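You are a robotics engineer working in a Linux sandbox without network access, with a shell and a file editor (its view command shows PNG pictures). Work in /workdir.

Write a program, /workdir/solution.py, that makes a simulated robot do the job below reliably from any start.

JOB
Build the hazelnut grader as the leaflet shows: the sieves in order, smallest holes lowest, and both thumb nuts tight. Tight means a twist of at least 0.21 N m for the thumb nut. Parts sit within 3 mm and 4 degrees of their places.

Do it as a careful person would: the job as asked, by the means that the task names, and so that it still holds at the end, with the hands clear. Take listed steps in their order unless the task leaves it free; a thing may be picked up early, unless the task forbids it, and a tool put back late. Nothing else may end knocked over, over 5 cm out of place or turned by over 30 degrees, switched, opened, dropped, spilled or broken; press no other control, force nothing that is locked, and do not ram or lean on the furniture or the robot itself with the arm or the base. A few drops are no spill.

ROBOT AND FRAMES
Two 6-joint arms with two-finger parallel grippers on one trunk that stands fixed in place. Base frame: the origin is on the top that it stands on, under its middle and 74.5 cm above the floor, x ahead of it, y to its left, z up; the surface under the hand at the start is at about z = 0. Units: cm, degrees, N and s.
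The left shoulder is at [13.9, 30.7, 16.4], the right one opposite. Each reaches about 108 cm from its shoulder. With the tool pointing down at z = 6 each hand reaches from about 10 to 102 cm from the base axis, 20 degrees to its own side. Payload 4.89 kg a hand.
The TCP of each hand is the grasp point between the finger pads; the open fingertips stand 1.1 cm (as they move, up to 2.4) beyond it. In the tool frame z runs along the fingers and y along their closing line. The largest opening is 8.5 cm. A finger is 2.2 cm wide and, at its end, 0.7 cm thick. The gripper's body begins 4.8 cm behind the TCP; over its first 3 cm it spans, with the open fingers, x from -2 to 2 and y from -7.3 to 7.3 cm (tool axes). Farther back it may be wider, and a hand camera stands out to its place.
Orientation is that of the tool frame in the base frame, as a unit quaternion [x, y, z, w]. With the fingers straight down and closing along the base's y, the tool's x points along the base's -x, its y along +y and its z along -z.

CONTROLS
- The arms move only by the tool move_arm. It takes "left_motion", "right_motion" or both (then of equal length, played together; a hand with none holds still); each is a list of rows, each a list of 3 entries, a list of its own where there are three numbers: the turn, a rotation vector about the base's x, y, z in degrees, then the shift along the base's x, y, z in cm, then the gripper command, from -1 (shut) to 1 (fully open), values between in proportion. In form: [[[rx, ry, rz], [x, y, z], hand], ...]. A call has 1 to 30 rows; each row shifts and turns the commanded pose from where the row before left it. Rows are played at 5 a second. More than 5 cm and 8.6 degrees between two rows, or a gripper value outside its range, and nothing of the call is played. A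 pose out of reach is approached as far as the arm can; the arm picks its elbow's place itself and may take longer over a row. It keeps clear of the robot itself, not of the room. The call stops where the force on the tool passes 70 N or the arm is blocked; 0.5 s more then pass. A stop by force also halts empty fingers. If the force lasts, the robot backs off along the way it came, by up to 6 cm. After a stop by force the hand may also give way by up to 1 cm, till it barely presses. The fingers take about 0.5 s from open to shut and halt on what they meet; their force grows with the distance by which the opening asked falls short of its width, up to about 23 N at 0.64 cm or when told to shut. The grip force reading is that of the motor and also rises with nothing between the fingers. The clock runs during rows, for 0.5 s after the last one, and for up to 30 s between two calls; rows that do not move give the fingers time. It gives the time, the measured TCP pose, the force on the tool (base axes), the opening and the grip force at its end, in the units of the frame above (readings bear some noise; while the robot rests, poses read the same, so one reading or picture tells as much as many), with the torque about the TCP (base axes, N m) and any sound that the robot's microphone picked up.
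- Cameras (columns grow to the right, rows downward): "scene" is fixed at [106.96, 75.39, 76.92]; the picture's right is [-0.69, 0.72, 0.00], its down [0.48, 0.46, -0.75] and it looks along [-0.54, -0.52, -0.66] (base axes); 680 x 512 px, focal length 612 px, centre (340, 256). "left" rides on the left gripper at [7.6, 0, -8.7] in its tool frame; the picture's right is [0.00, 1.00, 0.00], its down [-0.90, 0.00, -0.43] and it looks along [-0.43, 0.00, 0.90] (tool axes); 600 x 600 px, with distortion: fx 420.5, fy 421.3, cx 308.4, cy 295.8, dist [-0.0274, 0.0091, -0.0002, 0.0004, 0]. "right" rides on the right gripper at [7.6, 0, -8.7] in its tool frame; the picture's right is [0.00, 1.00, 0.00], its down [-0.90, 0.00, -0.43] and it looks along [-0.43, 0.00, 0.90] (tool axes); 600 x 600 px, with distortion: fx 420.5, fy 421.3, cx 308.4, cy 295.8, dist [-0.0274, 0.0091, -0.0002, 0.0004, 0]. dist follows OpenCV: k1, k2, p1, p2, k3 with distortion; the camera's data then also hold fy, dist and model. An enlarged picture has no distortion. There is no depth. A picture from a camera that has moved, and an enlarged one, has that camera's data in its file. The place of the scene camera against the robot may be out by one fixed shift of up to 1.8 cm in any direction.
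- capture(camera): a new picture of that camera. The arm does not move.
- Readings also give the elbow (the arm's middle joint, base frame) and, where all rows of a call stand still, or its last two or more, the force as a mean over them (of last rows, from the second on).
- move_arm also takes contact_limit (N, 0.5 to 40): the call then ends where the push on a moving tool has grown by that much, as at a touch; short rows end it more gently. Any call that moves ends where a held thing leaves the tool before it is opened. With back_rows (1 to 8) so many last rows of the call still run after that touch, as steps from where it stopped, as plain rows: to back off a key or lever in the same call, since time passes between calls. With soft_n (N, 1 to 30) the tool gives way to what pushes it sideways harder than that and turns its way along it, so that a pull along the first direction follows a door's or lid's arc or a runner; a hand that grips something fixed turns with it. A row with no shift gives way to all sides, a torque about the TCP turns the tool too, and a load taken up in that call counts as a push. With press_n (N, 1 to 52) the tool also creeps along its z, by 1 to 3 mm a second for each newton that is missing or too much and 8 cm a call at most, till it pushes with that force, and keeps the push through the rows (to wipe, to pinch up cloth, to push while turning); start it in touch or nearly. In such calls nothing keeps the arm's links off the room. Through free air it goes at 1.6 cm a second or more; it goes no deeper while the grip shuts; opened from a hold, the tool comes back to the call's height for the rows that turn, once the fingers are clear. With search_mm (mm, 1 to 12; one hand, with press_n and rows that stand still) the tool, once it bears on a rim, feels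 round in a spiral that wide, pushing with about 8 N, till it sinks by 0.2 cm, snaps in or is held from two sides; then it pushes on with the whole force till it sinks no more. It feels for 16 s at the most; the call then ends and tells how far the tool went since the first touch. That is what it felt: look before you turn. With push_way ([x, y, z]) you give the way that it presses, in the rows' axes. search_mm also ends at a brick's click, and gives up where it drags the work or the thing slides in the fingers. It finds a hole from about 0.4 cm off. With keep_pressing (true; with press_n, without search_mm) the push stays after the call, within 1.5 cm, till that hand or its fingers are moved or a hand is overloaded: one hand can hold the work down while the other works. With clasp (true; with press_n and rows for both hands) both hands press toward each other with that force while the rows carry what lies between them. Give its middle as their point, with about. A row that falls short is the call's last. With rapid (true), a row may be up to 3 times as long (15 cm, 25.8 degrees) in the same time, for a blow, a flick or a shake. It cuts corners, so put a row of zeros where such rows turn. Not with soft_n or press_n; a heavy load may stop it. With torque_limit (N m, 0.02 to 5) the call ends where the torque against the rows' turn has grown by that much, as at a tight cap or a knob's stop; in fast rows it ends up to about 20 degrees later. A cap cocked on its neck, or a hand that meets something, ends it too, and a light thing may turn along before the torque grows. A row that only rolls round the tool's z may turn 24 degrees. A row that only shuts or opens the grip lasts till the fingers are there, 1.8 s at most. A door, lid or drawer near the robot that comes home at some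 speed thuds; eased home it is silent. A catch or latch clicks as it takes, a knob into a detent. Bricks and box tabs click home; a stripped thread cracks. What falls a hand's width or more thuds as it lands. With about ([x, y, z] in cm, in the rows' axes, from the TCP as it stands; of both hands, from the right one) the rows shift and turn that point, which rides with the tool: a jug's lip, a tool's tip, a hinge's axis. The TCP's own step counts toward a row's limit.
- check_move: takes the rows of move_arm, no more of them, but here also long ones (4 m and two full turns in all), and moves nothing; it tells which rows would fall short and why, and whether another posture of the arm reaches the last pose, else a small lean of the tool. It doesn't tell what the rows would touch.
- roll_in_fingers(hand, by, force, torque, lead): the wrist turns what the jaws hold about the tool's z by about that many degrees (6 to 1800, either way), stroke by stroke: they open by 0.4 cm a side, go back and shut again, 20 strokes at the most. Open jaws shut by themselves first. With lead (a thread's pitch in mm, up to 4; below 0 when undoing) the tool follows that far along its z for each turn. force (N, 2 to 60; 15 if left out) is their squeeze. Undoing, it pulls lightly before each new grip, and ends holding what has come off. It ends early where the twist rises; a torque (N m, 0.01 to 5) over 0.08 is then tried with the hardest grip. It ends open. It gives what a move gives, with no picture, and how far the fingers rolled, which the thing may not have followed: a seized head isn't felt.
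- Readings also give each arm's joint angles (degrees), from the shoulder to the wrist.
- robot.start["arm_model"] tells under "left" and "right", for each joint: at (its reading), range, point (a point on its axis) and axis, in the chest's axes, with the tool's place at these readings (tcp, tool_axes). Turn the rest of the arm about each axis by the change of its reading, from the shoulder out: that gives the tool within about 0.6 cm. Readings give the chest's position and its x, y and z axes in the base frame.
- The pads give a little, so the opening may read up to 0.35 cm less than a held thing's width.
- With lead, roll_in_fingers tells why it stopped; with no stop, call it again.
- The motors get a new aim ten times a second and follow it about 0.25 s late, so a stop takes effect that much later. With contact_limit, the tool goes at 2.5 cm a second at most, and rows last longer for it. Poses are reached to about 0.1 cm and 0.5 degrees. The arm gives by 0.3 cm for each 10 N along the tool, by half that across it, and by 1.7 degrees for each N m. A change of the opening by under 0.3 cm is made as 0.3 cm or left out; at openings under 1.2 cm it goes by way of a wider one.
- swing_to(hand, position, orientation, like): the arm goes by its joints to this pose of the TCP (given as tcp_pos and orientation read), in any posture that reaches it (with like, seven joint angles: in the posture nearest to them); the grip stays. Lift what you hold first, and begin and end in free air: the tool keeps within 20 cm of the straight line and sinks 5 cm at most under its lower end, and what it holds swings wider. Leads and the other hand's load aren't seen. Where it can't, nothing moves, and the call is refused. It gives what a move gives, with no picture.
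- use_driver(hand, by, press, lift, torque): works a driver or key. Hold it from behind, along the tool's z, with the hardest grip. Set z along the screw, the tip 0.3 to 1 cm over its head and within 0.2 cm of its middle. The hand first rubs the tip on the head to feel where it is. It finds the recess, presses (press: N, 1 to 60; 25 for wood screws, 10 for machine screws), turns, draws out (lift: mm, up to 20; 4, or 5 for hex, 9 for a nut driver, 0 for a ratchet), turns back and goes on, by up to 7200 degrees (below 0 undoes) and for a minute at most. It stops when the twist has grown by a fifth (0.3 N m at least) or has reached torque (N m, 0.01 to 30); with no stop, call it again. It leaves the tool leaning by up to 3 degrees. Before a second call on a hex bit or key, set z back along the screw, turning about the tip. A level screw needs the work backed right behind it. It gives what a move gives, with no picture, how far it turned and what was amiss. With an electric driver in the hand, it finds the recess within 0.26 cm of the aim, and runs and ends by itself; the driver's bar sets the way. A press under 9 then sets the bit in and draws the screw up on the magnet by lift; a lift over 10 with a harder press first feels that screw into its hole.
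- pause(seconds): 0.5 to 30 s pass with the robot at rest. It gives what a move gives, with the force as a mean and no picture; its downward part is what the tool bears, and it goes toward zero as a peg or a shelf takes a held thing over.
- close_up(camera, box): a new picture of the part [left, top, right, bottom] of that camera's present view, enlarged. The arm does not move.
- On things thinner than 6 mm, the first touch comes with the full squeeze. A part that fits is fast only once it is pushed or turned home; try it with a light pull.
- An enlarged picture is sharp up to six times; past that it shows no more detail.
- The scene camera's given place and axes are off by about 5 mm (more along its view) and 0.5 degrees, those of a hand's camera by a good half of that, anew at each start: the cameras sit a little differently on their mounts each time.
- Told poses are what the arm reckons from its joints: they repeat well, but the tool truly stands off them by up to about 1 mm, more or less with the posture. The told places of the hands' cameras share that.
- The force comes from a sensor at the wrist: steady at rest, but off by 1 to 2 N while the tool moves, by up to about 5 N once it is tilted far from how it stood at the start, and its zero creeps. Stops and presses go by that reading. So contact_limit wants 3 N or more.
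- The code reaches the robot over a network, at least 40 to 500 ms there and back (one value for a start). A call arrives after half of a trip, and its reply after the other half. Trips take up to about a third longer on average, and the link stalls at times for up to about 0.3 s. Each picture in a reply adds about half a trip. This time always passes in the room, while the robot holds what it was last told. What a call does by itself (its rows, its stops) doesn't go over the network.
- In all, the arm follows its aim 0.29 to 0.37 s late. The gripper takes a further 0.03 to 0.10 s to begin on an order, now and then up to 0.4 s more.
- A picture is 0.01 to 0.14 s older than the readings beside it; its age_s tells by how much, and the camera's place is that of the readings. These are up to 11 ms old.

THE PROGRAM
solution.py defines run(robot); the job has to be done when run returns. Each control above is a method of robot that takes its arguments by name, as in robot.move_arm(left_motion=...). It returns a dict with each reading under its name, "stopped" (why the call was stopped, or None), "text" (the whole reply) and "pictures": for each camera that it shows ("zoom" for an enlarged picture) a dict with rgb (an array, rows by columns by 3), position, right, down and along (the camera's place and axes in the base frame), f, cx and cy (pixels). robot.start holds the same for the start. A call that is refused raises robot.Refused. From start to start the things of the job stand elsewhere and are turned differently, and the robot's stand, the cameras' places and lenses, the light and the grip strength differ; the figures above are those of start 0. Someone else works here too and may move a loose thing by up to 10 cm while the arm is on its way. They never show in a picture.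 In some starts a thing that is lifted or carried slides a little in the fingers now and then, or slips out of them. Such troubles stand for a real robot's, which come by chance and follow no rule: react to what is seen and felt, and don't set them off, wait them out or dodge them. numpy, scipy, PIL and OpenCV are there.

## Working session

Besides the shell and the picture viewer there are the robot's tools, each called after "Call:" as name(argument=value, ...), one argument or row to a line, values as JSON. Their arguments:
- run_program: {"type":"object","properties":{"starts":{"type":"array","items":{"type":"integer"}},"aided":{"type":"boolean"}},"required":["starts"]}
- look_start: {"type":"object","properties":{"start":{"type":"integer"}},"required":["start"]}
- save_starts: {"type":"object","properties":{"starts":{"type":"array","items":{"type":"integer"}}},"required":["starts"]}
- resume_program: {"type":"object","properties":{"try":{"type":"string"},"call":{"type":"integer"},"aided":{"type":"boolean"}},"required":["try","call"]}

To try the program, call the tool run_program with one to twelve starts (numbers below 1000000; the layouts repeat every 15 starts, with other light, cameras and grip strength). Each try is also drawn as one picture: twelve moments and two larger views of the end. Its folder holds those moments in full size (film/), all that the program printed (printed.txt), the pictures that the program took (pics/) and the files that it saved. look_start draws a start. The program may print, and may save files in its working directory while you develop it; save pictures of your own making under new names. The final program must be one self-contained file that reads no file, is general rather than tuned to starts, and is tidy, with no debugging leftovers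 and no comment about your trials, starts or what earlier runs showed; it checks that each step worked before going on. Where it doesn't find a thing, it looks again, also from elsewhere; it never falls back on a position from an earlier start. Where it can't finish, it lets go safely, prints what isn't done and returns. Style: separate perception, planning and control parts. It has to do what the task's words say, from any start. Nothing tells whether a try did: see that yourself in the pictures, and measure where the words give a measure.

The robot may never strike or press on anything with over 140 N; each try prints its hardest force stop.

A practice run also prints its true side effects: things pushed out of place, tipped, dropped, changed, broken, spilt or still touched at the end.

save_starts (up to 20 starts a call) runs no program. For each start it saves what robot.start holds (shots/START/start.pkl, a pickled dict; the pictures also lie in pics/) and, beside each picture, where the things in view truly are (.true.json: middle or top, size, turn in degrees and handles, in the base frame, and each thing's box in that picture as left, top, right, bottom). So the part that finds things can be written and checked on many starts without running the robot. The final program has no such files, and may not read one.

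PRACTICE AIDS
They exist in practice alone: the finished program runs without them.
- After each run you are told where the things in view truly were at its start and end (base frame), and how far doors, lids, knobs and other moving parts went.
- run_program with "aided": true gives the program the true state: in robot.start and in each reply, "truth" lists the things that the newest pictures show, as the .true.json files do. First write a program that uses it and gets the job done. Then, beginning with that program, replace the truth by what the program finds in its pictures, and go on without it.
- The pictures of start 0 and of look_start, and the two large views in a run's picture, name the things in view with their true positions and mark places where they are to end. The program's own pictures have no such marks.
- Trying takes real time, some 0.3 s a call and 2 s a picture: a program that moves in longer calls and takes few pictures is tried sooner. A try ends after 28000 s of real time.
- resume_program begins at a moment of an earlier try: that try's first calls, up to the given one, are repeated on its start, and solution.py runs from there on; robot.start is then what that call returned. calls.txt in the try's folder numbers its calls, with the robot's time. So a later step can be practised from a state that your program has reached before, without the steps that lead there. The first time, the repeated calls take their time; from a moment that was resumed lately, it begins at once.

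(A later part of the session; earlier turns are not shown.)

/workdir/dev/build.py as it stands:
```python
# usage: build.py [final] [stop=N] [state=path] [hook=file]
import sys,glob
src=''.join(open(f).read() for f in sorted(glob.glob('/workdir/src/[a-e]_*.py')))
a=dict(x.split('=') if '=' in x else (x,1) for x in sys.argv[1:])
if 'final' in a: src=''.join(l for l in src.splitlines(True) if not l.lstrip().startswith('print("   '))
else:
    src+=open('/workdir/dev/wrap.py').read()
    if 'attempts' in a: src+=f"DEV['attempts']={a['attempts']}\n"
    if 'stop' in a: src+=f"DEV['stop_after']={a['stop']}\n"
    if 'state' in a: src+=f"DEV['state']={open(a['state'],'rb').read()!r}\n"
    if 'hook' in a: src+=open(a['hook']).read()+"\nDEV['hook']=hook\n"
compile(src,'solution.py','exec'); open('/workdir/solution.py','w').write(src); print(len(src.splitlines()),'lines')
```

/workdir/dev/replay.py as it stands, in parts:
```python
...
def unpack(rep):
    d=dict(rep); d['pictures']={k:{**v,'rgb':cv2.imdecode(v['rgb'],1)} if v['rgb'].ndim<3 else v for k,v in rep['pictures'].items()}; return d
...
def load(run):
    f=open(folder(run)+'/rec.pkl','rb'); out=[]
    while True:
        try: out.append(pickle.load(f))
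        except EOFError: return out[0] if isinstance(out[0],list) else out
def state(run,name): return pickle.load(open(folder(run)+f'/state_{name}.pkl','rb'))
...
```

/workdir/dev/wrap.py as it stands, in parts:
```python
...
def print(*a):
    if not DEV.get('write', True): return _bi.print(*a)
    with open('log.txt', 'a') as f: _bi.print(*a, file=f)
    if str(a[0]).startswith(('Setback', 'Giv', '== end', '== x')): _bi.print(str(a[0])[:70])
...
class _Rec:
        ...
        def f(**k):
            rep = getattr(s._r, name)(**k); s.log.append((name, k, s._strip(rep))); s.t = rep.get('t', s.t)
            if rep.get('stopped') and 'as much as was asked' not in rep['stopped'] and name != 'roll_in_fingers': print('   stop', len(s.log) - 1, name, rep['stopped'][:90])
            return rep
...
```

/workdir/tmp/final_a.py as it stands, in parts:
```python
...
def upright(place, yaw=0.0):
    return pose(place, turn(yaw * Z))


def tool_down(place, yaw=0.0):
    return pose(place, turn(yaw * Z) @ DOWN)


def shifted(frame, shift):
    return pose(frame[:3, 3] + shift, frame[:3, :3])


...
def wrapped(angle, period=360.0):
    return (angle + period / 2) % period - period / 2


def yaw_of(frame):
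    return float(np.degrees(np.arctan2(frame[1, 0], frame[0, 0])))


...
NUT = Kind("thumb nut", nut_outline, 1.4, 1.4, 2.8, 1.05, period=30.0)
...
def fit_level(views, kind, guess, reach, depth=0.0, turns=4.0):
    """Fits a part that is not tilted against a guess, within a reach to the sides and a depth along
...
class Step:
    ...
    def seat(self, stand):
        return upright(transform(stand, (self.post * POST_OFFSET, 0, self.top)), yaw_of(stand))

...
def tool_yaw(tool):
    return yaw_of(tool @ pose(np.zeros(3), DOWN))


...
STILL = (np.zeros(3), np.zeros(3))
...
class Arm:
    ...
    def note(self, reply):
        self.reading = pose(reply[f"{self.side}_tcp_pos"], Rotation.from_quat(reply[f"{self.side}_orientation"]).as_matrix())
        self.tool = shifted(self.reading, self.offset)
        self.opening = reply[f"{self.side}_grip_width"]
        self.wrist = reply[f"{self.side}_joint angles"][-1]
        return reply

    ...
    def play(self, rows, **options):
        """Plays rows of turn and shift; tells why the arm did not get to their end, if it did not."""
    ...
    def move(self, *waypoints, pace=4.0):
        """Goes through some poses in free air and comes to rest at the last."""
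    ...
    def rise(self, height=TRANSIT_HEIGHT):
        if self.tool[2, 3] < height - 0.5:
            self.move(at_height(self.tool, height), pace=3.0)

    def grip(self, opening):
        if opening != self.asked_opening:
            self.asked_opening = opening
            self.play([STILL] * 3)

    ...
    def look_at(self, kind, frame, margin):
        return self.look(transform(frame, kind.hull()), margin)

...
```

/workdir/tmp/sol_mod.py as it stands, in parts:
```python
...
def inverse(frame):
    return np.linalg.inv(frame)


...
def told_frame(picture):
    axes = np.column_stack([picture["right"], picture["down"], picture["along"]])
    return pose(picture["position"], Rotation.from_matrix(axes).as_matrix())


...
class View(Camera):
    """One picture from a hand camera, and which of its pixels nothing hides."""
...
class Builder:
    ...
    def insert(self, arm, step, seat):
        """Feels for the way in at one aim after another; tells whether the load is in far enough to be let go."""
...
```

Call:
run_program(
  starts=[110,111,112,113,114,115,116,117,118,119,120,121],
)

```text
start 110: the program ran to its end; ended at 1497 s after 563 calls; force stops 0; side effects: none; picture: runs/025_start110/film.png
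truly, at the start (base frame, cm): sieve stand middle [45.9, 15.5, 13.0], turned 90.0 degrees; catch pan middle [60.8, -3.5, 2.3], turned 91.0 degrees; sieve middle [38.8, -3.8, 2.3], turned 91.0 degrees; sieve middle [50.9, 33.5, 2.3], turned 90.0 degrees; sieve middle [61.0, -25.5, 2.3], turned 91.0 degrees; sieve middle [37.9, 47.0, 2.3], turned 90.0 degrees; sieve middle [39.1, -25.8, 2.3], turned 91.0 degrees; sieve middle [49.9, -14.7, 2.3], turned 91.0 degrees; sieve middle [50.9, 47.0, 2.3], turned 90.0 degrees; sieve lid middle [37.9, 33.5, 2.2], turned 90.0 degrees; clamp bar middle [42.9, 58.0, 1.3], turned -180.0 degrees; rubber buffer middle [56.4, 58.0, 1.4], turned 90.0 degrees; washer middle [62.9, 46.5, 1.7], turned 90.0 degrees; rubber buffer middle [62.4, 58.0, 1.4], turned 90.0 degrees; washer middle [62.9, 51.0, 1.7], turned 90.0 degrees; thumb nut middle [61.9, 31.5, 1.5], turned 90.0 degrees
truly, at the end (base frame, cm): sieve stand middle [45.8, 15.5, 13.0], turned 90.0 degrees; catch pan middle [45.9, 15.5, 3.1], turned 166.0 degrees; sieve middle [45.9, 15.6, 5.3], turned 90.0 degrees; sieve middle [45.8, 15.5, 7.5], turned 90.0 degrees; sieve middle [45.9, 15.5, 9.7], turned 90.0 degrees; sieve middle [45.9, 15.5, 11.9], turned 90.0 degrees; sieve middle [45.9, 15.5, 14.1], turned 90.0 degrees; sieve middle [45.9, 15.5, 16.3], turned 90.0 degrees; sieve middle [45.8, 15.5, 18.5], turned 90.0 degrees; sieve lid middle [45.8, 15.4, 20.6], turned 121.0 degrees; clamp bar middle [45.8, 15.5, 22.6], turned -90.0 degrees; rubber buffer middle [45.8, 7.7, 23.6], turned 97.0 degrees; washer middle [45.9, 23.3, 24.2], turned 90.0 degrees; rubber buffer middle [45.9, 23.3, 23.6], turned 91.0 degrees; washer middle [45.9, 7.7, 24.2], turned 90.0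 degrees; thumb nut middle [45.8, 23.3, 25.0], turned 74.0 degrees
Setback: the sieve slipped out of the fingers.
Setback: the lid is no longer under the fingers.
The grader is built and both thumb nuts are tight.

start 111: the program ran to its end; ended at 1438 s after 546 calls; force stops 0; side effects: none; picture: runs/025_start111/film.png
truly, at the start (base frame, cm): sieve stand middle [45.9, 15.5, 13.0], turned 90.0 degrees; catch pan middle [60.3, -3.2, 2.3], turned 94.0 degrees; sieve middle [38.4, -4.7, 2.3], turned 94.0 degrees; sieve middle [50.9, 33.5, 2.3], turned 90.0 degrees; sieve middle [61.8, -25.2, 2.3], turned 94.0 degrees; sieve middle [37.9, 47.0, 2.3], turned 90.0 degrees; sieve middle [39.9, -26.7, 2.3], turned 94.0 degrees; sieve middle [50.1, -15.0, 2.3], turned 94.0 degrees; sieve middle [50.9, 47.0, 2.3], turned 90.0 degrees; sieve lid middle [37.9, 33.5, 2.2], turned 90.0 degrees; clamp bar middle [42.9, 58.0, 1.3], turned -180.0 degrees; rubber buffer middle [56.4, 58.0, 1.4], turned 90.0 degrees; washer middle [62.9, 46.5, 1.7], turned 90.0 degrees; rubber buffer middle [62.4, 58.0, 1.4], turned 90.0 degrees; washer middle [62.9, 51.0, 1.7], turned 90.0 degrees; thumb nut middle [61.9, 31.5, 1.5], turned 90.0 degrees
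truly, at the end (base frame, cm): sieve stand middle [45.8, 15.5, 13.0], turned 90.0 degrees; catch pan middle [45.9, 15.5, 3.1], turned 169.0 degrees; sieve middle [45.8, 15.5, 5.3], turned 90.0 degrees; sieve middle [45.8, 15.5, 7.5], turned 91.0 degrees; sieve middle [45.8, 15.6, 9.7], turned 90.0 degrees; sieve middle [45.8, 15.5, 11.9], turned 90.0 degrees; sieve middle [45.9, 15.5, 14.1], turned 90.0 degrees; sieve middle [45.8, 15.5, 16.3], turned 90.0 degrees; sieve middle [45.8, 15.5, 18.5], turned 90.0 degrees; sieve lid middle [45.8, 15.5, 20.6], turned 60.0 degrees; clamp bar middle [45.8, 15.6, 22.6], turned -90.0 degrees; rubber buffer middle [45.9, 7.7, 23.6], turned 80.0 degrees; rubber buffer middle [45.8, 23.4, 23.6], turned 90.0 degrees; thumb nut middle [45.8, 23.3, 25.0], turned 79.0 degrees; thumb nut middle [45.9, 7.7, 25.0], turned 75.0 degrees; purple t-shirt middle [28.4, 69.5, 3.9], its own corners (two of the hem, then the upper outer ends) [[20.1, 73.9, 0.6], [37.4, 75.6, 1.5], [33.9, 71.9, 1.6], [26.1, 68.5, 0.5]], the middle of its top edge [39.0, 64.1, 0.6], 18% lying open
Setback: the sieve is no longer under the fingers.
The grader is built and both thumb nuts are tight.

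start 112: the program ran to its end; ended at 1514 s after 585 calls; force stops 0; side effects: none; picture: runs/025_start112/film.png
truly, at the start (base frame, cm): sieve stand middle [46.5, 15.3, 13.0], turned 89.0 degrees; catch pan middle [60.8, -4.5, 2.3], turned 89.0 degrees; sieve middle [38.8, -4.3, 2.3], turned 89.0 degrees; sieve middle [50.9, 33.5, 2.3], turned 90.0 degrees; sieve middle [60.5, -26.5, 2.3], turned 89.0 degrees; sieve middle [37.9, 47.0, 2.3], turned 90.0 degrees; sieve middle [38.5, -26.3, 2.3], turned 89.0 degrees; sieve middle [49.7, -15.4, 2.3], turned 89.0 degrees; sieve middle [50.9, 47.0, 2.3], turned 90.0 degrees; sieve lid middle [37.9, 33.5, 2.2], turned 90.0 degrees; clamp bar middle [42.9, 58.0, 1.3], turned -180.0 degrees; rubber buffer middle [56.4, 58.0, 1.4], turned 90.0 degrees; washer middle [62.9, 46.5, 1.7], turned 90.0 degrees; rubber buffer middle [62.4, 58.0, 1.4], turned 90.0 degrees; washer middle [62.9, 51.0, 1.7], turned 90.0 degrees; thumb nut middle [61.9, 31.5, 1.5], turned 90.0 degrees
truly, at the end (base frame, cm): sieve stand middle [46.4, 15.3, 13.0], turned 89.0 degrees; catch pan middle [46.4, 15.3, 3.1], turned 162.0 degrees; sieve middle [46.4, 15.3, 5.3], turned 89.0 degrees; sieve middle [46.4, 15.4, 7.5], turned 89.0 degrees; sieve middle [46.4, 15.3, 9.7], turned 89.0 degrees; sieve middle [46.4, 15.2, 11.9], turned 89.0 degrees; sieve middle [46.4, 15.2, 14.1], turned 89.0 degrees; sieve middle [46.4, 15.3, 16.3], turned 89.0 degrees; sieve middle [46.3, 15.3, 18.5], turned 90.0 degrees; sieve lid middle [46.3, 15.2, 20.6], turned 119.0 degrees; clamp bar middle [46.4, 15.2, 22.6], turned -91.0 degrees; rubber buffer middle [46.3, 7.4, 23.6], turned 89.0 degrees; washer middle [46.3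, 7.4, 24.2], turned 89.0 degrees; rubber buffer middle [46.5, 23.0, 23.6], turned 89.0 degrees; washer middle [46.6, 23.0, 24.2], turned 89.0 degrees; thumb nut middle [46.3, 7.5, 25.0], turned 74.0 degrees
Setback: the thumb nut slipped out of the fingers.
The grader is built and both thumb nuts are tight.

start 113: the program ran to its end; ended at 1876 s after 658 calls; force stops 0; side effects: none; picture: runs/025_start113/film.png
truly, at the start (base frame, cm): sieve stand middle [47.6, 15.3, 13.0], turned 88.0 degrees; catch pan middle [60.7, -4.8, 2.3], turned 87.0 degrees; sieve middle [38.7, -3.7, 2.3], turned 87.0 degrees; sieve middle [50.9, 33.5, 2.3], turned 90.0 degrees; sieve middle [59.6, -26.8, 2.3], turned 87.0 degrees; sieve middle [37.9, 47.0, 2.3], turned 90.0 degrees; sieve middle [37.6, -25.6, 2.3], turned 87.0 degrees; sieve middle [49.1, -15.2, 2.3], turned 87.0 degrees; sieve middle [50.9, 47.0, 2.3], turned 90.0 degrees; sieve lid middle [37.9, 33.5, 2.2], turned 90.0 degrees; clamp bar middle [42.9, 58.0, 1.3], turned -180.0 degrees; rubber buffer middle [56.4, 58.0, 1.4], turned 90.0 degrees; washer middle [62.9, 46.5, 1.7], turned 90.0 degrees; rubber buffer middle [62.4, 58.0, 1.4], turned 90.0 degrees; washer middle [62.9, 51.0, 1.7], turned 90.0 degrees; thumb nut middle [61.9, 31.5, 1.5], turned 90.0 degrees
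truly, at the end (base frame, cm): sieve stand middle [47.6, 15.3, 13.0], turned 88.0 degrees; catch pan middle [47.6, 15.3, 3.1], turned 160.0 degrees; sieve middle [47.6, 15.4, 5.3], turned 88.0 degrees; sieve middle [47.6, 15.4, 7.5], turned 88.0 degrees; sieve middle [47.6, 15.4, 9.7], turned 88.0 degrees; sieve middle [47.6, 15.3, 11.9], turned 88.0 degrees; sieve middle [47.6, 15.3, 14.1], turned 88.0 degrees; sieve middle [47.6, 15.3, 16.3], turned 88.0 degrees; sieve middle [47.5, 15.3, 18.5], turned 88.0 degrees; sieve lid middle [47.4, 15.3, 20.6], turned 120.0 degrees; clamp bar middle [47.6, 15.3, 22.6], turned -92.0 degrees; rubber buffer middle [47.4, 7.5, 23.6], turned 156.0 degrees; washer middle [47.9, 23.1, 24.2], turned 87.0 degrees; rubber buffer middle [47.9, 23.1, 23.6], turned 95.0 degrees; washer middle [47.2, 7.5, 24.2], turned 88.0 degrees; thumb nut middle [47.8, 23.1, 25.0], turned 76.0 degrees
Setback: the sieve slipped out of the fingers.
Setback: the lid slipped out of the fingers.
Setback: the clamp bar is no longer under the fingers.
Setback: the rubber buffer slipped out of the fingers.
Setback: the rubber buffer has turned in the fingers.
The grader is built and both thumb nuts are tight.

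start 114: the program ran to its end; ended at 1461 s after 534 calls; force stops 0; side effects: none; picture: runs/025_start114/film.png
truly, at the start (base frame, cm): sieve stand middle [45.9, 15.5, 13.0], turned 90.0 degrees; catch pan middle [58.9, -3.1, 2.3], turned 89.0 degrees; sieve middle [36.9, -2.6, 2.3], turned 89.0 degrees; sieve middle [50.9, 33.5, 2.3], turned 90.0 degrees; sieve middle [58.4, -25.1, 2.3], turned 89.0 degrees; sieve middle [37.9, 47.0, 2.3], turned 90.0 degrees; sieve middle [36.4, -24.6, 2.3], turned 89.0 degrees; sieve middle [47.7, -13.9, 2.3], turned 89.0 degrees; sieve middle [50.9, 47.0, 2.3], turned 90.0 degrees; sieve lid middle [37.9, 33.5, 2.2], turned 90.0 degrees; clamp bar middle [42.9, 58.0, 1.3], turned -180.0 degrees; rubber buffer middle [56.4, 58.0, 1.4], turned 90.0 degrees; washer middle [62.9, 46.5, 1.7], turned 90.0 degrees; rubber buffer middle [62.4, 58.0, 1.4], turned 90.0 degrees; washer middle [62.9, 51.0, 1.7], turned 90.0 degrees; thumb nut middle [61.9, 31.5, 1.5], turned 90.0 degrees
truly, at the end (base frame, cm): sieve stand middle [45.9, 15.5, 13.0], turned 90.0 degrees; catch pan middle [45.8, 15.5, 3.1], turned 165.0 degrees; sieve middle [45.8, 15.6, 5.3], turned 90.0 degrees; sieve middle [45.9, 15.6, 7.5], turned 90.0 degrees; sieve middle [45.9, 15.5, 9.7], turned 90.0 degrees; sieve middle [45.9, 15.5, 11.9], turned 90.0 degrees; sieve middle [45.9, 15.5, 14.1], turned 90.0 degrees; sieve middle [45.9, 15.6, 16.3], turned 90.0 degrees; sieve middle [45.8, 15.6, 18.5], turned 90.0 degrees; sieve lid middle [45.8, 15.6, 20.6], turned 60.0 degrees; clamp bar middle [45.9, 15.4, 22.6], turned 90.0 degrees; rubber buffer middle [45.9, 7.7, 23.6], turned 90.0 degrees; rubber buffer middle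 [45.8, 23.2, 23.6], turned 90.0 degrees; thumb nut middle [45.9, 23.3, 25.0], turned 77.0 degrees; thumb nut middle [45.9, 7.7, 25.0], turned 77.0 degrees; purple t-shirt middle [28.4, 69.5, 3.9], its own corners (two of the hem, then the upper outer ends) [[20.1, 73.9, 0.6], [37.4, 75.6, 1.5], [33.9, 71.9, 1.6], [26.1, 68.5, 0.5]], the middle of its top edge [39.0, 64.1, 0.6], 18% lying open
Setback: the catch pan is no longer under the fingers.
The grader is built and both thumb nuts are tight.

start 115: the program ran to its end; ended at 1444 s after 532 calls; force stops 0; side effects: none; picture: runs/025_start115/film.png
truly, at the start (base frame, cm): sieve stand middle [50.6, 15.4, 13.0], turned 93.0 degrees; catch pan middle [61.3, -5.1, 2.3], turned 84.0 degrees; sieve middle [39.4, -3.0, 2.3], turned 84.0 degrees; sieve middle [50.9, 33.5, 2.3], turned 90.0 degrees; sieve middle [59.1, -27.0, 2.3], turned 84.0 degrees; sieve middle [37.9, 47.0, 2.3], turned 90.0 degrees; sieve middle [37.2, -24.9, 2.3], turned 84.0 degrees; sieve middle [49.2, -15.0, 2.3], turned 84.0 degrees; sieve middle [50.9, 47.0, 2.3], turned 90.0 degrees; sieve lid middle [37.9, 33.5, 2.2], turned 90.0 degrees; clamp bar middle [42.9, 58.0, 1.3], turned -180.0 degrees; rubber buffer middle [56.4, 58.0, 1.4], turned 90.0 degrees; washer middle [62.9, 46.5, 1.7], turned 90.0 degrees; rubber buffer middle [62.4, 58.0, 1.4], turned 90.0 degrees; washer middle [62.9, 51.0, 1.7], turned 90.0 degrees; thumb nut middle [61.9, 31.5, 1.5], turned 90.0 degrees
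truly, at the end (base frame, cm): sieve stand middle [50.6, 15.4, 13.0], turned 93.0 degrees; catch pan middle [50.6, 15.4, 3.1], turned 12.0 degrees; sieve middle [50.6, 15.4, 5.3], turned 92.0 degrees; sieve middle [50.7, 15.4, 7.5], turned 92.0 degrees; sieve middle [50.7, 15.3, 9.7], turned 92.0 degrees; sieve middle [50.7, 15.4, 11.9], turned 93.0 degrees; sieve middle [50.6, 15.4, 14.1], turned 93.0 degrees; sieve middle [50.6, 15.4, 16.3], turned 93.0 degrees; sieve middle [50.6, 15.4, 18.5], turned 93.0 degrees; sieve lid middle [50.6, 15.5, 20.6], turned 63.0 degrees; clamp bar middle [50.6, 15.4, 22.6], turned 93.0 degrees; rubber buffer middle [51.0, 7.6, 23.6], turned 93.0 degrees; rubber buffer middle [50.2, 23.1, 23.6], turned 93.0 degrees; thumb nut middle [51.0, 7.6, 25.0], turned 80.0 degrees; thumb nut middle [50.2, 23.2, 25.0], turned 82.0 degrees; purple t-shirt middle [28.4, 69.5, 3.9], its own corners (two of the hem, then the upper outer ends) [[20.1, 73.9, 0.6], [37.4, 75.6, 1.5], [33.9, 71.9, 1.6], [26.1, 68.5, 0.5]], the middle of its top edge [39.0, 64.1, 0.6], 18% lying open
Setback: the lid slipped out of the fingers.
The grader is built and both thumb nuts are tight.

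start 116: the program ran to its end; ended at 1498 s after 553 calls; force stops 0; side effects: none; picture: runs/025_start116/film.png
truly, at the start (base frame, cm): sieve stand middle [47.2, 15.6, 13.0], turned 91.0 degrees; catch pan middle [59.6, -4.0, 2.3], turned 87.0 degrees; sieve middle [37.6, -3.0, 2.3], turned 87.0 degrees; sieve middle [50.9, 33.5, 2.3], turned 90.0 degrees; sieve middle [58.6, -26.0, 2.3], turned 87.0 degrees; sieve middle [37.9, 47.0, 2.3], turned 90.0 degrees; sieve middle [36.6, -25.0, 2.3], turned 87.0 degrees; sieve middle [48.1, -14.5, 2.3], turned 87.0 degrees; sieve middle [50.9, 47.0, 2.3], turned 90.0 degrees; sieve lid middle [37.9, 33.5, 2.2], turned 90.0 degrees; clamp bar middle [42.9, 58.0, 1.3], turned -180.0 degrees; rubber buffer middle [56.4, 58.0, 1.4], turned 90.0 degrees; washer middle [62.9, 46.5, 1.7], turned 90.0 degrees; rubber buffer middle [62.4, 58.0, 1.4], turned 90.0 degrees; washer middle [62.9, 51.0, 1.7], turned 90.0 degrees; thumb nut middle [61.9, 31.5, 1.5], turned 90.0 degrees
truly, at the end (base frame, cm): sieve stand middle [47.2, 15.6, 13.0], turned 91.0 degrees; catch pan middle [47.2, 15.6, 3.1], turned 13.0 degrees; sieve middle [47.2, 15.6, 5.3], turned 92.0 degrees; sieve middle [47.3, 15.6, 7.5], turned 91.0 degrees; sieve middle [47.3, 15.5, 9.7], turned 91.0 degrees; sieve middle [47.3, 15.6, 11.9], turned 91.0 degrees; sieve middle [47.4, 15.6, 14.1], turned 91.0 degrees; sieve middle [47.3, 15.5, 16.3], turned 92.0 degrees; sieve middle [47.2, 15.5, 18.5], turned 91.0 degrees; sieve lid middle [47.2, 15.6, 20.6], turned 61.0 degrees; clamp bar middle [47.2, 15.6, 22.6], turned 91.0 degrees; rubber buffer middle [47.4, 7.8, 23.6], turned 92.0 degrees; rubber buffer middle [47.1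, 23.3, 23.6], turned 92.0 degrees; thumb nut middle [47.0, 23.4, 25.0], turned 76.0 degrees; thumb nut middle [47.4, 7.8, 25.0], turned 76.0 degrees; purple t-shirt middle [28.4, 69.5, 3.9], its own corners (two of the hem, then the upper outer ends) [[20.1, 73.9, 0.6], [37.4, 75.6, 1.5], [33.9, 71.9, 1.6], [26.1, 68.5, 0.5]], the middle of its top edge [39.0, 64.1, 0.6], 18% lying open
Setback: the catch pan slipped out of the fingers.
The grader is built and both thumb nuts are tight.

start 117: the program ran to its end; ended at 1462 s after 509 calls; force stops 0; side effects: none; picture: runs/025_start117/film.png
truly, at the start (base frame, cm): sieve stand middle [45.9, 15.5, 13.0], turned 90.0 degrees; catch pan middle [58.0, -4.2, 2.3], turned 92.0 degrees; sieve middle [36.0, -5.0, 2.3], turned 92.0 degrees; sieve middle [50.9, 33.5, 2.3], turned 90.0 degrees; sieve middle [58.8, -26.2, 2.3], turned 92.0 degrees; sieve middle [37.9, 47.0, 2.3], turned 90.0 degrees; sieve middle [36.8, -27.0, 2.3], turned 92.0 degrees; sieve middle [47.4, -15.6, 2.3], turned 92.0 degrees; sieve middle [50.9, 47.0, 2.3], turned 90.0 degrees; sieve lid middle [37.9, 33.5, 2.2], turned 90.0 degrees; clamp bar middle [42.9, 58.0, 1.3], turned -180.0 degrees; rubber buffer middle [56.4, 58.0, 1.4], turned 90.0 degrees; washer middle [62.9, 46.5, 1.7], turned 90.0 degrees; rubber buffer middle [62.4, 58.0, 1.4], turned 90.0 degrees; washer middle [62.9, 51.0, 1.7], turned 90.0 degrees; thumb nut middle [61.9, 31.5, 1.5], turned 90.0 degrees
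truly, at the end (base frame, cm): sieve stand middle [45.9, 15.5, 13.0], turned 90.0 degrees; catch pan middle [45.9, 15.5, 3.1], turned 17.0 degrees; sieve middle [45.9, 15.5, 5.3], turned 90.0 degrees; sieve middle [45.9, 15.5, 7.5], turned 90.0 degrees; sieve middle [45.9, 15.5, 9.7], turned 90.0 degrees; sieve middle [45.9, 15.5, 11.9], turned 90.0 degrees; sieve middle [45.9, 15.5, 14.1], turned 90.0 degrees; sieve middle [45.9, 15.5, 16.3], turned 90.0 degrees; sieve middle [45.8, 15.5, 18.5], turned 90.0 degrees; sieve lid middle [45.7, 15.5, 20.6], turned 60.0 degrees; clamp bar middle [45.8, 15.5, 22.6], turned -90.0 degrees; rubber buffer middle [45.9, 23.2, 23.6], turned 90.0 degrees; rubber buffer middle [45.9, 7.7, 23.6], turned 91.0 degrees; thumb nut middle [45.9, 23.3, 25.0], turned 77.0 degrees; thumb nut middle [45.9, 7.7, 25.0], turned 78.0 degrees; purple t-shirt middle [28.4, 69.5, 3.9], its own corners (two of the hem, then the upper outer ends) [[20.1, 73.9, 0.6], [37.4, 75.6, 1.5], [33.9, 71.9, 1.6], [26.1, 68.5, 0.5]], the middle of its top edge [39.0, 64.1, 0.6], 18% lying open
The grader is built and both thumb nuts are tight.

start 118: the program ran to its end; ended at 1446 s after 535 calls; force stops 0; side effects: none; picture: runs/025_start118/film.png
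truly, at the start (base frame, cm): sieve stand middle [45.9, 15.5, 13.0], turned 90.0 degrees; catch pan middle [58.9, -5.4, 2.3], turned 89.0 degrees; sieve middle [36.9, -5.1, 2.3], turned 89.0 degrees; sieve middle [50.9, 33.5, 2.3], turned 90.0 degrees; sieve middle [58.5, -27.4, 2.3], turned 89.0 degrees; sieve middle [37.9, 47.0, 2.3], turned 90.0 degrees; sieve middle [36.5, -27.1, 2.3], turned 89.0 degrees; sieve middle [47.7, -16.3, 2.3], turned 89.0 degrees; sieve middle [50.9, 47.0, 2.3], turned 90.0 degrees; sieve lid middle [37.9, 33.5, 2.2], turned 90.0 degrees; clamp bar middle [42.9, 58.0, 1.3], turned -180.0 degrees; rubber buffer middle [56.4, 58.0, 1.4], turned 90.0 degrees; washer middle [62.9, 46.5, 1.7], turned 90.0 degrees; rubber buffer middle [62.4, 58.0, 1.4], turned 90.0 degrees; washer middle [62.9, 51.0, 1.7], turned 90.0 degrees; thumb nut middle [61.9, 31.5, 1.5], turned 90.0 degrees
truly, at the end (base frame, cm): sieve stand middle [45.9, 15.5, 13.0], turned 90.0 degrees; catch pan middle [45.9, 15.6, 3.1], turned 165.0 degrees; sieve middle [45.9, 15.6, 5.3], turned 91.0 degrees; sieve middle [46.0, 15.6, 7.5], turned 90.0 degrees; sieve middle [45.9, 15.5, 9.7], turned 90.0 degrees; sieve middle [45.9, 15.5, 11.9], turned 90.0 degrees; sieve middle [45.9, 15.6, 14.1], turned 90.0 degrees; sieve middle [46.0, 15.6, 16.3], turned 90.0 degrees; sieve middle [46.0, 15.5, 18.5], turned 91.0 degrees; sieve lid middle [45.9, 15.5, 20.6], turned 60.0 degrees; clamp bar middle [45.9, 15.5, 22.6], turned 90.0 degrees; rubber buffer middle [45.9, 7.7, 23.6], turned 90.0 degrees; rubber buffer middle [45.9, 23.3, 23.6], turned 90.0 degrees; thumb nut middle [45.9, 23.3, 25.0], turned 78.0 degrees; thumb nut middle [45.9, 7.7, 25.0], turned 78.0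 degrees; purple t-shirt middle [28.4, 69.5, 3.9], its own corners (two of the hem, then the upper outer ends) [[20.1, 73.9, 0.6], [37.4, 75.6, 1.5], [33.9, 71.9, 1.6], [26.1, 68.5, 0.5]], the middle of its top edge [39.0, 64.1, 0.6], 18% lying open
Setback: the catch pan is no longer under the fingers.
The grader is built and both thumb nuts are tight.

start 119: the program ran to its end; ended at 1542 s after 541 calls; force stops 0; side effects: none; picture: runs/025_start119/film.png
truly, at the start (base frame, cm): sieve stand middle [45.9, 15.5, 13.0], turned 90.0 degrees; catch pan middle [59.5, -4.9, 2.3], turned 86.0 degrees; sieve middle [37.6, -3.4, 2.3], turned 86.0 degrees; sieve middle [50.9, 33.5, 2.3], turned 90.0 degrees; sieve middle [58.1, -26.8, 2.3], turned 86.0 degrees; sieve middle [37.9, 47.0, 2.3], turned 90.0 degrees; sieve middle [36.2, -25.4, 2.3], turned 86.0 degrees; sieve middle [47.8, -15.1, 2.3], turned 86.0 degrees; sieve middle [50.9, 47.0, 2.3], turned 90.0 degrees; sieve lid middle [37.9, 33.5, 2.2], turned 90.0 degrees; clamp bar middle [42.9, 58.0, 1.3], turned -180.0 degrees; rubber buffer middle [56.4, 58.0, 1.4], turned 90.0 degrees; washer middle [62.9, 46.5, 1.7], turned 90.0 degrees; rubber buffer middle [62.4, 58.0, 1.4], turned 90.0 degrees; washer middle [62.9, 51.0, 1.7], turned 90.0 degrees; thumb nut middle [61.9, 31.5, 1.5], turned 90.0 degrees
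truly, at the end (base frame, cm): sieve stand middle [45.8, 15.5, 13.0], turned 90.0 degrees; catch pan middle [45.9, 15.5, 3.1], turned 160.0 degrees; sieve middle [45.9, 15.6, 5.3], turned 90.0 degrees; sieve middle [45.9, 15.6, 7.5], turned 90.0 degrees; sieve middle [45.9, 15.5, 9.7], turned 90.0 degrees; sieve middle [45.9, 15.6, 11.9], turned 90.0 degrees; sieve middle [45.9, 15.6, 14.1], turned 90.0 degrees; sieve middle [45.9, 15.6, 16.3], turned 90.0 degrees; sieve middle [45.9, 15.6, 18.5], turned 90.0 degrees; sieve lid middle [46.0, 15.6, 20.6], turned 60.0 degrees; clamp bar middle [45.9, 15.6, 22.6], turned 90.0 degrees; rubber buffer middle [45.8, 7.7, 23.6], turned 90.0 degrees; rubber buffer middle [45.8, 23.3, 23.6], turned 90.0 degrees; thumb nut middle [45.8, 23.3, 25.0], turned 82.0 degrees; thumb nut middle [45.9, 7.7, 25.0], turned 76.0 degrees; purple t-shirt middle [28.4, 69.5, 3.9], its own corners (two of the hem, then the upper outer ends) [[20.1, 73.9, 0.6], [37.4, 75.6, 1.5], [33.9, 71.9, 1.6], [26.1, 68.5, 0.5]], the middle of its top edge [39.0, 64.1, 0.6], 18% lying open
Setback: the sieve is no longer under the fingers.
The grader is built and both thumb nuts are tight.

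start 120: the program ran to its end; ended at 1386 s after 509 calls; force stops 0; side effects: none; picture: runs/025_start120/film.png
truly, at the start (base frame, cm): sieve stand middle [45.9, 15.5, 13.0], turned 90.0 degrees; catch pan middle [60.4, -4.4, 2.3], turned 92.0 degrees; sieve middle [38.4, -5.2, 2.3], turned 92.0 degrees; sieve middle [50.9, 33.5, 2.3], turned 90.0 degrees; sieve middle [61.2, -26.4, 2.3], turned 92.0 degrees; sieve middle [37.9, 47.0, 2.3], turned 90.0 degrees; sieve middle [39.2, -27.2, 2.3], turned 92.0 degrees; sieve middle [49.8, -15.8, 2.3], turned 92.0 degrees; sieve middle [50.9, 47.0, 2.3], turned 90.0 degrees; sieve lid middle [37.9, 33.5, 2.2], turned 90.0 degrees; clamp bar middle [42.9, 58.0, 1.3], turned -180.0 degrees; rubber buffer middle [56.4, 58.0, 1.4], turned 90.0 degrees; washer middle [62.9, 46.5, 1.7], turned 90.0 degrees; rubber buffer middle [62.4, 58.0, 1.4], turned 90.0 degrees; washer middle [62.9, 51.0, 1.7], turned 90.0 degrees; thumb nut middle [61.9, 31.5, 1.5], turned 90.0 degrees
truly, at the end (base frame, cm): sieve stand middle [45.9, 15.5, 13.0], turned 90.0 degrees; catch pan middle [45.8, 15.5, 3.1], turned 18.0 degrees; sieve middle [45.9, 15.5, 5.3], turned 90.0 degrees; sieve middle [45.9, 15.5, 7.5], turned 90.0 degrees; sieve middle [45.9, 15.5, 9.7], turned 90.0 degrees; sieve middle [45.9, 15.5, 11.9], turned 90.0 degrees; sieve middle [45.8, 15.6, 14.1], turned 90.0 degrees; sieve middle [45.8, 15.6, 16.3], turned 90.0 degrees; sieve middle [45.9, 15.6, 18.5], turned 90.0 degrees; sieve lid middle [45.8, 15.5, 20.6], turned 120.0 degrees; clamp bar middle [45.8, 15.5, 22.6], turned 90.0 degrees; rubber buffer middle [45.9, 7.7, 23.6], turned 90.0 degrees; washer middle [45.9,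 7.7, 24.2], turned 90.0 degrees; rubber buffer middle [45.8, 23.3, 23.6], turned 90.0 degrees; washer middle [45.9, 23.3, 24.2], turned 89.0 degrees; thumb nut middle [45.8, 23.3, 25.0], turned 72.0 degrees
The grader is built and both thumb nuts are tight.

start 121: the program ran to its end; ended at 1449 s after 540 calls; force stops 0; side effects: none; picture: runs/025_start121/film.png
truly, at the start (base frame, cm): sieve stand middle [47.5, 15.4, 13.0], turned 87.0 degrees; catch pan middle [60.5, -4.2, 2.3], turned 89.0 degrees; sieve middle [38.5, -3.7, 2.3], turned 89.0 degrees; sieve middle [50.9, 33.5, 2.3], turned 90.0 degrees; sieve middle [59.9, -26.2, 2.3], turned 89.0 degrees; sieve middle [37.9, 47.0, 2.3], turned 90.0 degrees; sieve middle [37.9, -25.7, 2.3], turned 89.0 degrees; sieve middle [49.2, -15.0, 2.3], turned 89.0 degrees; sieve middle [50.9, 47.0, 2.3], turned 90.0 degrees; sieve lid middle [37.9, 33.5, 2.2], turned 90.0 degrees; clamp bar middle [42.9, 58.0, 1.3], turned -180.0 degrees; rubber buffer middle [56.4, 58.0, 1.4], turned 90.0 degrees; washer middle [62.9, 46.5, 1.7], turned 90.0 degrees; rubber buffer middle [62.4, 58.0, 1.4], turned 90.0 degrees; washer middle [62.9, 51.0, 1.7], turned 90.0 degrees; thumb nut middle [61.9, 31.5, 1.5], turned 90.0 degrees
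truly, at the end (base frame, cm): sieve stand middle [47.5, 15.4, 13.0], turned 87.0 degrees; catch pan middle [47.5, 15.4, 3.1], turned 160.0 degrees; sieve middle [47.5, 15.4, 5.3], turned 87.0 degrees; sieve middle [47.4, 15.5, 7.5], turned 87.0 degrees; sieve middle [47.5, 15.4, 9.7], turned 87.0 degrees; sieve middle [47.5, 15.4, 11.9], turned 87.0 degrees; sieve middle [47.4, 15.4, 14.1], turned 87.0 degrees; sieve middle [47.4, 15.4, 16.3], turned 87.0 degrees; sieve middle [47.3, 15.4, 18.5], turned 87.0 degrees; sieve lid middle [47.3, 15.4, 20.6], turned 117.0 degrees; clamp bar middle [47.5, 15.4, 22.6], turned -93.0 degrees; rubber buffer middle [47.0, 7.6, 23.6], turned 87.0 degrees; washer middle [47.1, 7.6, 24.2], turned 87.0 degrees; rubber buffer middle [47.9, 23.1, 23.6], turned 87.0 degrees; washer middle [47.9, 23.2, 24.2], turned 86.0 degrees; thumb nut middle [47.9, 23.2, 25.0], turned 75.0 degrees
Setback: the sieve slipped out of the fingers.
The grader is built and both thumb nuts are tight.
```

```bash
cd /workdir && stat -c %y runs/025_start113/printed.txt runs/025_start113/film runs/025_start119/film; cat > dev/k9.py <<'E'
def hook(b, rec):
    arm = b.arms['left']; arm.asked_opening = arm.opening
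    step = b.to_do[0]; nut = [shifted(step.seat(b.stand), .03 * Z)]
    def see():
        v = arm.look_at(NUT, nut[0], .6); f = fit_level([v], NUT, nut[0], .3, .3); nut[0] = upright(f.frame[:3, 3], yaw_of(f.frame))
        return round(float(yaw_of(f.frame) % 30), 1), round(f.support, 2)
    def torque():
        return [arm.note(rec.pause(seconds=.5))['left_torque'][2] for _ in range(2)]
    print('start', see(), round(tool_yaw(arm.tool), 1), torque(), yaw_of(b.stand))
    for rnd in range(2):
        y = yaw_of(nut[0]) + 15; y = 15 + wrapped(y - 15, 30.)
        arm.move(tool_down((*nut[0][:2, 3], arm.tool[2, 3]), y)); print('zero', torque()); arm.grip(0.0); print('gripped', arm.opening, see(), torque())
        for i in range(22):
            arm.play([(-1.0 * Z, np.zeros(3))] * 2 + [STILL] * 3); t = torque()
            print('  q', round(tool_yaw(arm.tool), 1), see(), t, arm.opening)
            if abs(t[-1]) > (.21 if rnd == 0 else .45): break
        arm.grip(4.4); print('released', see(), torque())
    arm.rise()
E
python dev/build.py state=runs/023_start107/state_14.pkl hook=dev/k9.py
```

```text
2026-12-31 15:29:22.583742947 +0000
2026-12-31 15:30:41.495745831 +0000
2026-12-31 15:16:19.655714332 +0000
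1845 lines
```

View /workdir/runs/025_start113/film.png

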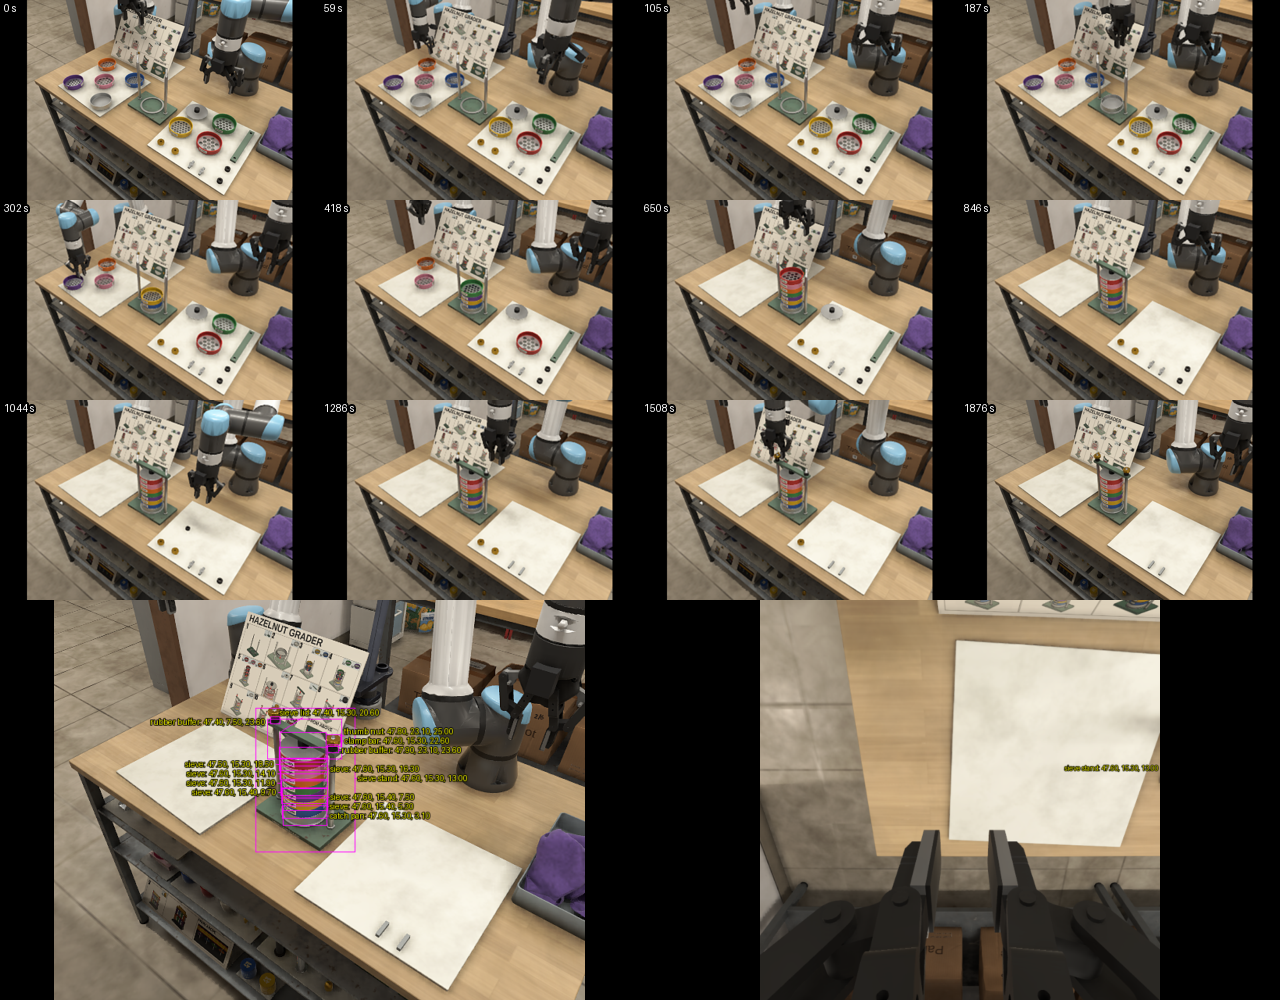

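Call:
resume_program(
  try="023_start107",
  call=444,
)

```text
start 107: the program ran to its end; ended at 1348 s after 202 calls; force stops 0; side effects: none; picture: runs/026_start107/film.png
truly, at the start (base frame, cm): sieve stand middle [47.1, 15.2, 13.0], turned 89.0 degrees; catch pan middle [61.0, -2.7, 2.3], turned 90.0 degrees; sieve middle [39.0, -2.6, 2.3], turned 90.0 degrees; sieve middle [50.9, 33.5, 2.3], turned 90.0 degrees; sieve middle [61.0, -24.7, 2.3], turned 90.0 degrees; sieve middle [37.9, 47.0, 2.3], turned 90.0 degrees; sieve middle [39.0, -24.6, 2.3], turned 90.0 degrees; sieve middle [50.0, -13.6, 2.3], turned 90.0 degrees; sieve middle [50.9, 47.0, 2.3], turned 90.0 degrees; sieve lid middle [37.9, 33.5, 2.2], turned 90.0 degrees; clamp bar middle [42.9, 58.0, 1.3], turned -180.0 degrees; rubber buffer middle [56.4, 58.0, 1.4], turned 90.0 degrees; washer middle [62.9, 46.5, 1.7], turned 90.0 degrees; rubber buffer middle [62.4, 58.0, 1.4], turned 90.0 degrees; washer middle [62.9, 51.0, 1.7], turned 90.0 degrees; thumb nut middle [61.9, 31.5, 1.5], turned 90.0 degrees
truly, at the end (base frame, cm): sieve stand middle [47.1, 15.2, 13.0], turned 89.0 degrees; catch pan middle [47.1, 15.2, 3.1], turned 163.0 degrees; sieve middle [47.1, 15.2, 5.3], turned 89.0 degrees; sieve middle [47.1, 15.2, 7.5], turned 89.0 degrees; sieve middle [47.1, 15.3, 9.7], turned 89.0 degrees; sieve middle [47.2, 15.3, 11.9], turned 89.0 degrees; sieve middle [47.1, 15.2, 14.1], turned 89.0 degrees; sieve middle [47.1, 15.2, 16.3], turned 89.0 degrees; sieve middle [47.0, 15.2, 18.5], turned 89.0 degrees; sieve lid middle [47.0, 15.2, 20.6], turned 120.0 degrees; clamp bar middle [47.1, 15.1, 22.6], turned -91.0 degrees; rubber buffer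 middle [46.9, 7.4, 23.6], turned 89.0 degrees; washer middle [47.1, 23.0, 24.2], turned 88.0 degrees; rubber buffer middle [47.2, 23.0, 23.6], turned 89.0 degrees; washer middle [46.9, 7.4, 24.2], turned 88.0 degrees; thumb nut middle [61.9, 31.5, 1.5], turned 90.0 degrees
```

```bash
cd /workdir && cat runs/026_start107/log.txt | cut -c1-140 | sed 's/np.float64//g'
```

```text
start (0.0, 0.83) -1.1 [-0.02, 0.01] 89.2222957822742
zero [0.0, 0.0]
gripped 2.69 (0.5, 0.8) [0.09, 0.08]
  q 13.3 (29.1, 0.79) [0.07, 0.12] 2.72
  q 11.3 (28.8, 0.82) [0.11, 0.06] 2.72
  q 9.5 (28.4, 0.81) [0.14, 0.1] 2.75
  q 7.5 (26.1, 0.81) [0.09, 0.09] 2.72
  q 5.6 (25.5, 0.81) [0.09, 0.13] 2.75
  q 3.4 (22.9, 0.81) [0.12, 0.13] 2.75
  q 1.6 (22.8, 0.8) [0.13, 0.14] 2.75
  q -0.6 (22.0, 0.81) [0.09, 0.12] 2.75
  q -2.6 (21.9, 0.84) [0.08, 0.1] 2.75
  q -4.7 (22.3, 0.82) [0.11, 0.11] 2.82
  q -6.8 (21.9, 0.83) [0.05, 0.08] 2.82
  q -8.6 (21.5, 0.83) [0.07, 0.0] 2.82
  q -10.6 (21.4, 0.83) [0.06, -0.02] 2.82
  q -12.9 (21.6, 0.83) [0.05, 0.05] 2.82
  q -14.8 (22.2, 0.8) [0.0, -0.04] 2.75
  q -16.7 (21.4, 0.79) [0.04, -0.06] 2.75
  q -18.6 (21.8, 0.76) [-0.07, -0.1] 2.75
  q -20.7 (21.9, 0.79) [0.0, -0.02] 2.72
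  q -22.8 (22.4, 0.78) [-0.08, -0.09] 2.69
  q -25.0 (21.8, 0.77) [-0.08, -0.1] 2.69
  q -26.8 (22.0, 0.8) [-0.09, -0.06] 2.62
  q -28.8 (22.2, 0.79) [0.05, -0.08] 2.59
released (22.3, 0.8) [0.02, 0.01]
zero [0.02, 0.0]
gripped 2.69 (22.9, 0.79) [0.09, 0.08]
  q 5.7 (21.8, 0.78) [0.14, 0.08] 2.72
  q 3.6 (21.5, 0.81) [0.18, 0.19] 2.72
  q 1.7 (21.2, 0.82) [0.18, 0.13] 2.75
  q -0.3 (20.8, 0.83) [0.13, 0.14] 2.75
  q -2.3 (20.6, 0.83) [0.18, 0.1] 2.75
  q -4.4 (20.6, 0.83) [0.17, 0.07] 2.82
  q -6.5 (20.4, 0.81) [0.07, 0.12] 2.82
  q -8.6 (20.1, 0.85) [0.09, 0.1] 2.82
  q -10.7 (20.5, 0.82) [0.05, 0.09] 2.82
  q -12.5 (20.7, 0.82) [0.03, 0.02] 2.82
  q -14.9 (20.4, 0.81) [-0.01, -0.04] 2.82
  q -16.7 (20.5, 0.83) [0.03, -0.02] 2.75
  q -18.6 (20.5, 0.79) [0.04, -0.05] 2.75
  q -20.7 (20.4, 0.79) [0.03, -0.04] 2.72
  q -22.8 (21.0, 0.77) [-0.02, -0.05] 2.72
  q -24.7 (21.2, 0.78) [-0.05, -0.1] 2.69
  q -26.8 (20.8, 0.78) [-0.09, -0.06] 2.62
  q -28.7 (21.5, 0.8) [-0.15, -0.13] 2.62
  q -30.6 (21.3, 0.82) [0.08, 0.0] 2.59
  q -32.5 (20.8, 0.8) [0.1, 0.14] 2.59
  q -34.3 (19.6, 0.82) [0.14, 0.12] 2.59
  q -36.4 (18.2, 0.8) [0.26, 0.23] 2.59
released (18.4, 0.8) [0.02, 0.01]
```

```bash
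cd /workdir && cat > dev/x5.py <<'E'
import sys; sys.path.insert(0,'/workdir/dev')
from replay import *
from sol_mod import *
log=load('24_107'); st=state('23_107',14); nut=upright((46.9,7.4,25.72)); last=None
for i,(nm,k,r) in enumerate(log):
    if nm=='roll_in_fingers': last=(k['by'],k['torque'],k['force'],r['fingers rolled'],bool(r['stopped']),r['strokes'])
    if nm=='close_up':
        pic=list(unpack(r)['pictures'].values())[0]; w=next(x['left_grip_width'] for _,_,x in log[i::-1] if 'left_grip_width' in x)
        v=View(pic,told_frame(pic)@inverse(st['arms']['left'][0]),st['arms']['left'][1],w)
        f=fit_level([v],NUT,nut,.3,.3); print(last,'yaw %.1f sup %.2f'%(-((-yaw_of(f.frame)+2)%30-2),f.support),'tool %.0f'%tool_yaw(v.tool))
E
python dev/x5.py; for s in $(seq 110 121); do echo -n "$s: "; awk '{t=$2; if($4=="roll_in_fingers") printf "%s(%.0f) ", $1, t-p; p=t}' runs/025_start$s/calls.txt; echo; done
```

```text
None yaw -0.0 sup 0.81 tool -1
(360, 0.12, 15, 14.0, True, 2) yaw -25.0 sup 0.77 tool -1
(90, 0.16, 15, 16.0, True, 2) yaw -28.0 sup 0.78 tool -1
(90, 0.21, 15, 20.0, True, 2) yaw -2.6 sup 0.83 tool -1
(360, 0.24, 15, 20.0, True, 2) yaw -7.0 sup 0.79 tool -1
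(90, 0.24, 60, 55.0, True, 2) yaw -10.2 sup 0.77 tool -1
(60, 0.35, 60, 47.0, True, 2) yaw -12.1 sup 0.76 tool -2
(60, 0.35, 60, 60.0, False, 1) yaw -11.8 sup 0.79 tool -2
(90, 0.24, 60, 55.0, True, 2) yaw -12.7 sup 0.78 tool -2
(90, 0.24, 15, 34.0, True, 2) yaw -12.5 sup 0.76 tool -2
(90, 0.27, 60, 70.0, True, 2) yaw -13.3 sup 0.75 tool -2
(90, 0.3, 60, 56.0, True, 2) yaw -13.4 sup 0.73 tool -1
(60, 0.24, 60, 60.0, False, 1) yaw -13.6 sup 0.76 tool 6
(60, 0.35, 60, 60.0, False, 1) yaw -13.9 sup 0.74 tool 6
(60, 0.24, 60, 1.0, True, 2) yaw -14.1 sup 0.77 tool 13
(60, 0.35, 60, 0.0, True, 2) yaw -14.3 sup 0.78 tool 13
(60, 0.24, 60, 9.0, True, 2) yaw -14.5 sup 0.78 tool 21
(60, 0.35, 60, 60.0, False, 2) yaw -15.1 sup 0.79 tool 21
110: 493(64) 496(72) 499(13) 545(65) 548(65) 551(14) 554(15) 
111: 476(64) 479(73) 482(17) 528(64) 531(65) 534(14) 537(17) 
112: 467(65) 470(73) 473(13) 567(65) 570(65) 573(13) 576(14) 
113: 579(66) 582(66) 585(15) 588(18) 634(65) 637(66) 640(14) 643(17) 646(18) 649(15) 
114: 464(64) 467(72) 470(17) 516(64) 519(64) 522(14) 525(16) 
115: 459(64) 462(72) 465(16) 468(13) 514(64) 517(64) 520(14) 523(17) 
116: 477(63) 480(72) 483(17) 486(13) 532(64) 535(63) 538(14) 541(16) 544(13) 
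117: 433(63) 436(72) 439(16) 442(14) 488(63) 491(64) 494(15) 497(7) 500(13) 
118: 465(65) 468(74) 471(17) 517(64) 520(66) 523(14) 526(17) 
119: 471(65) 474(74) 477(17) 523(66) 526(66) 529(15) 532(14) 
120: 436(65) 439(72) 442(15) 488(65) 491(65) 494(14) 497(16) 500(14) 
121: 467(65) 470(65) 473(15) 476(16) 522(65) 525(65) 528(14) 531(17) 
```

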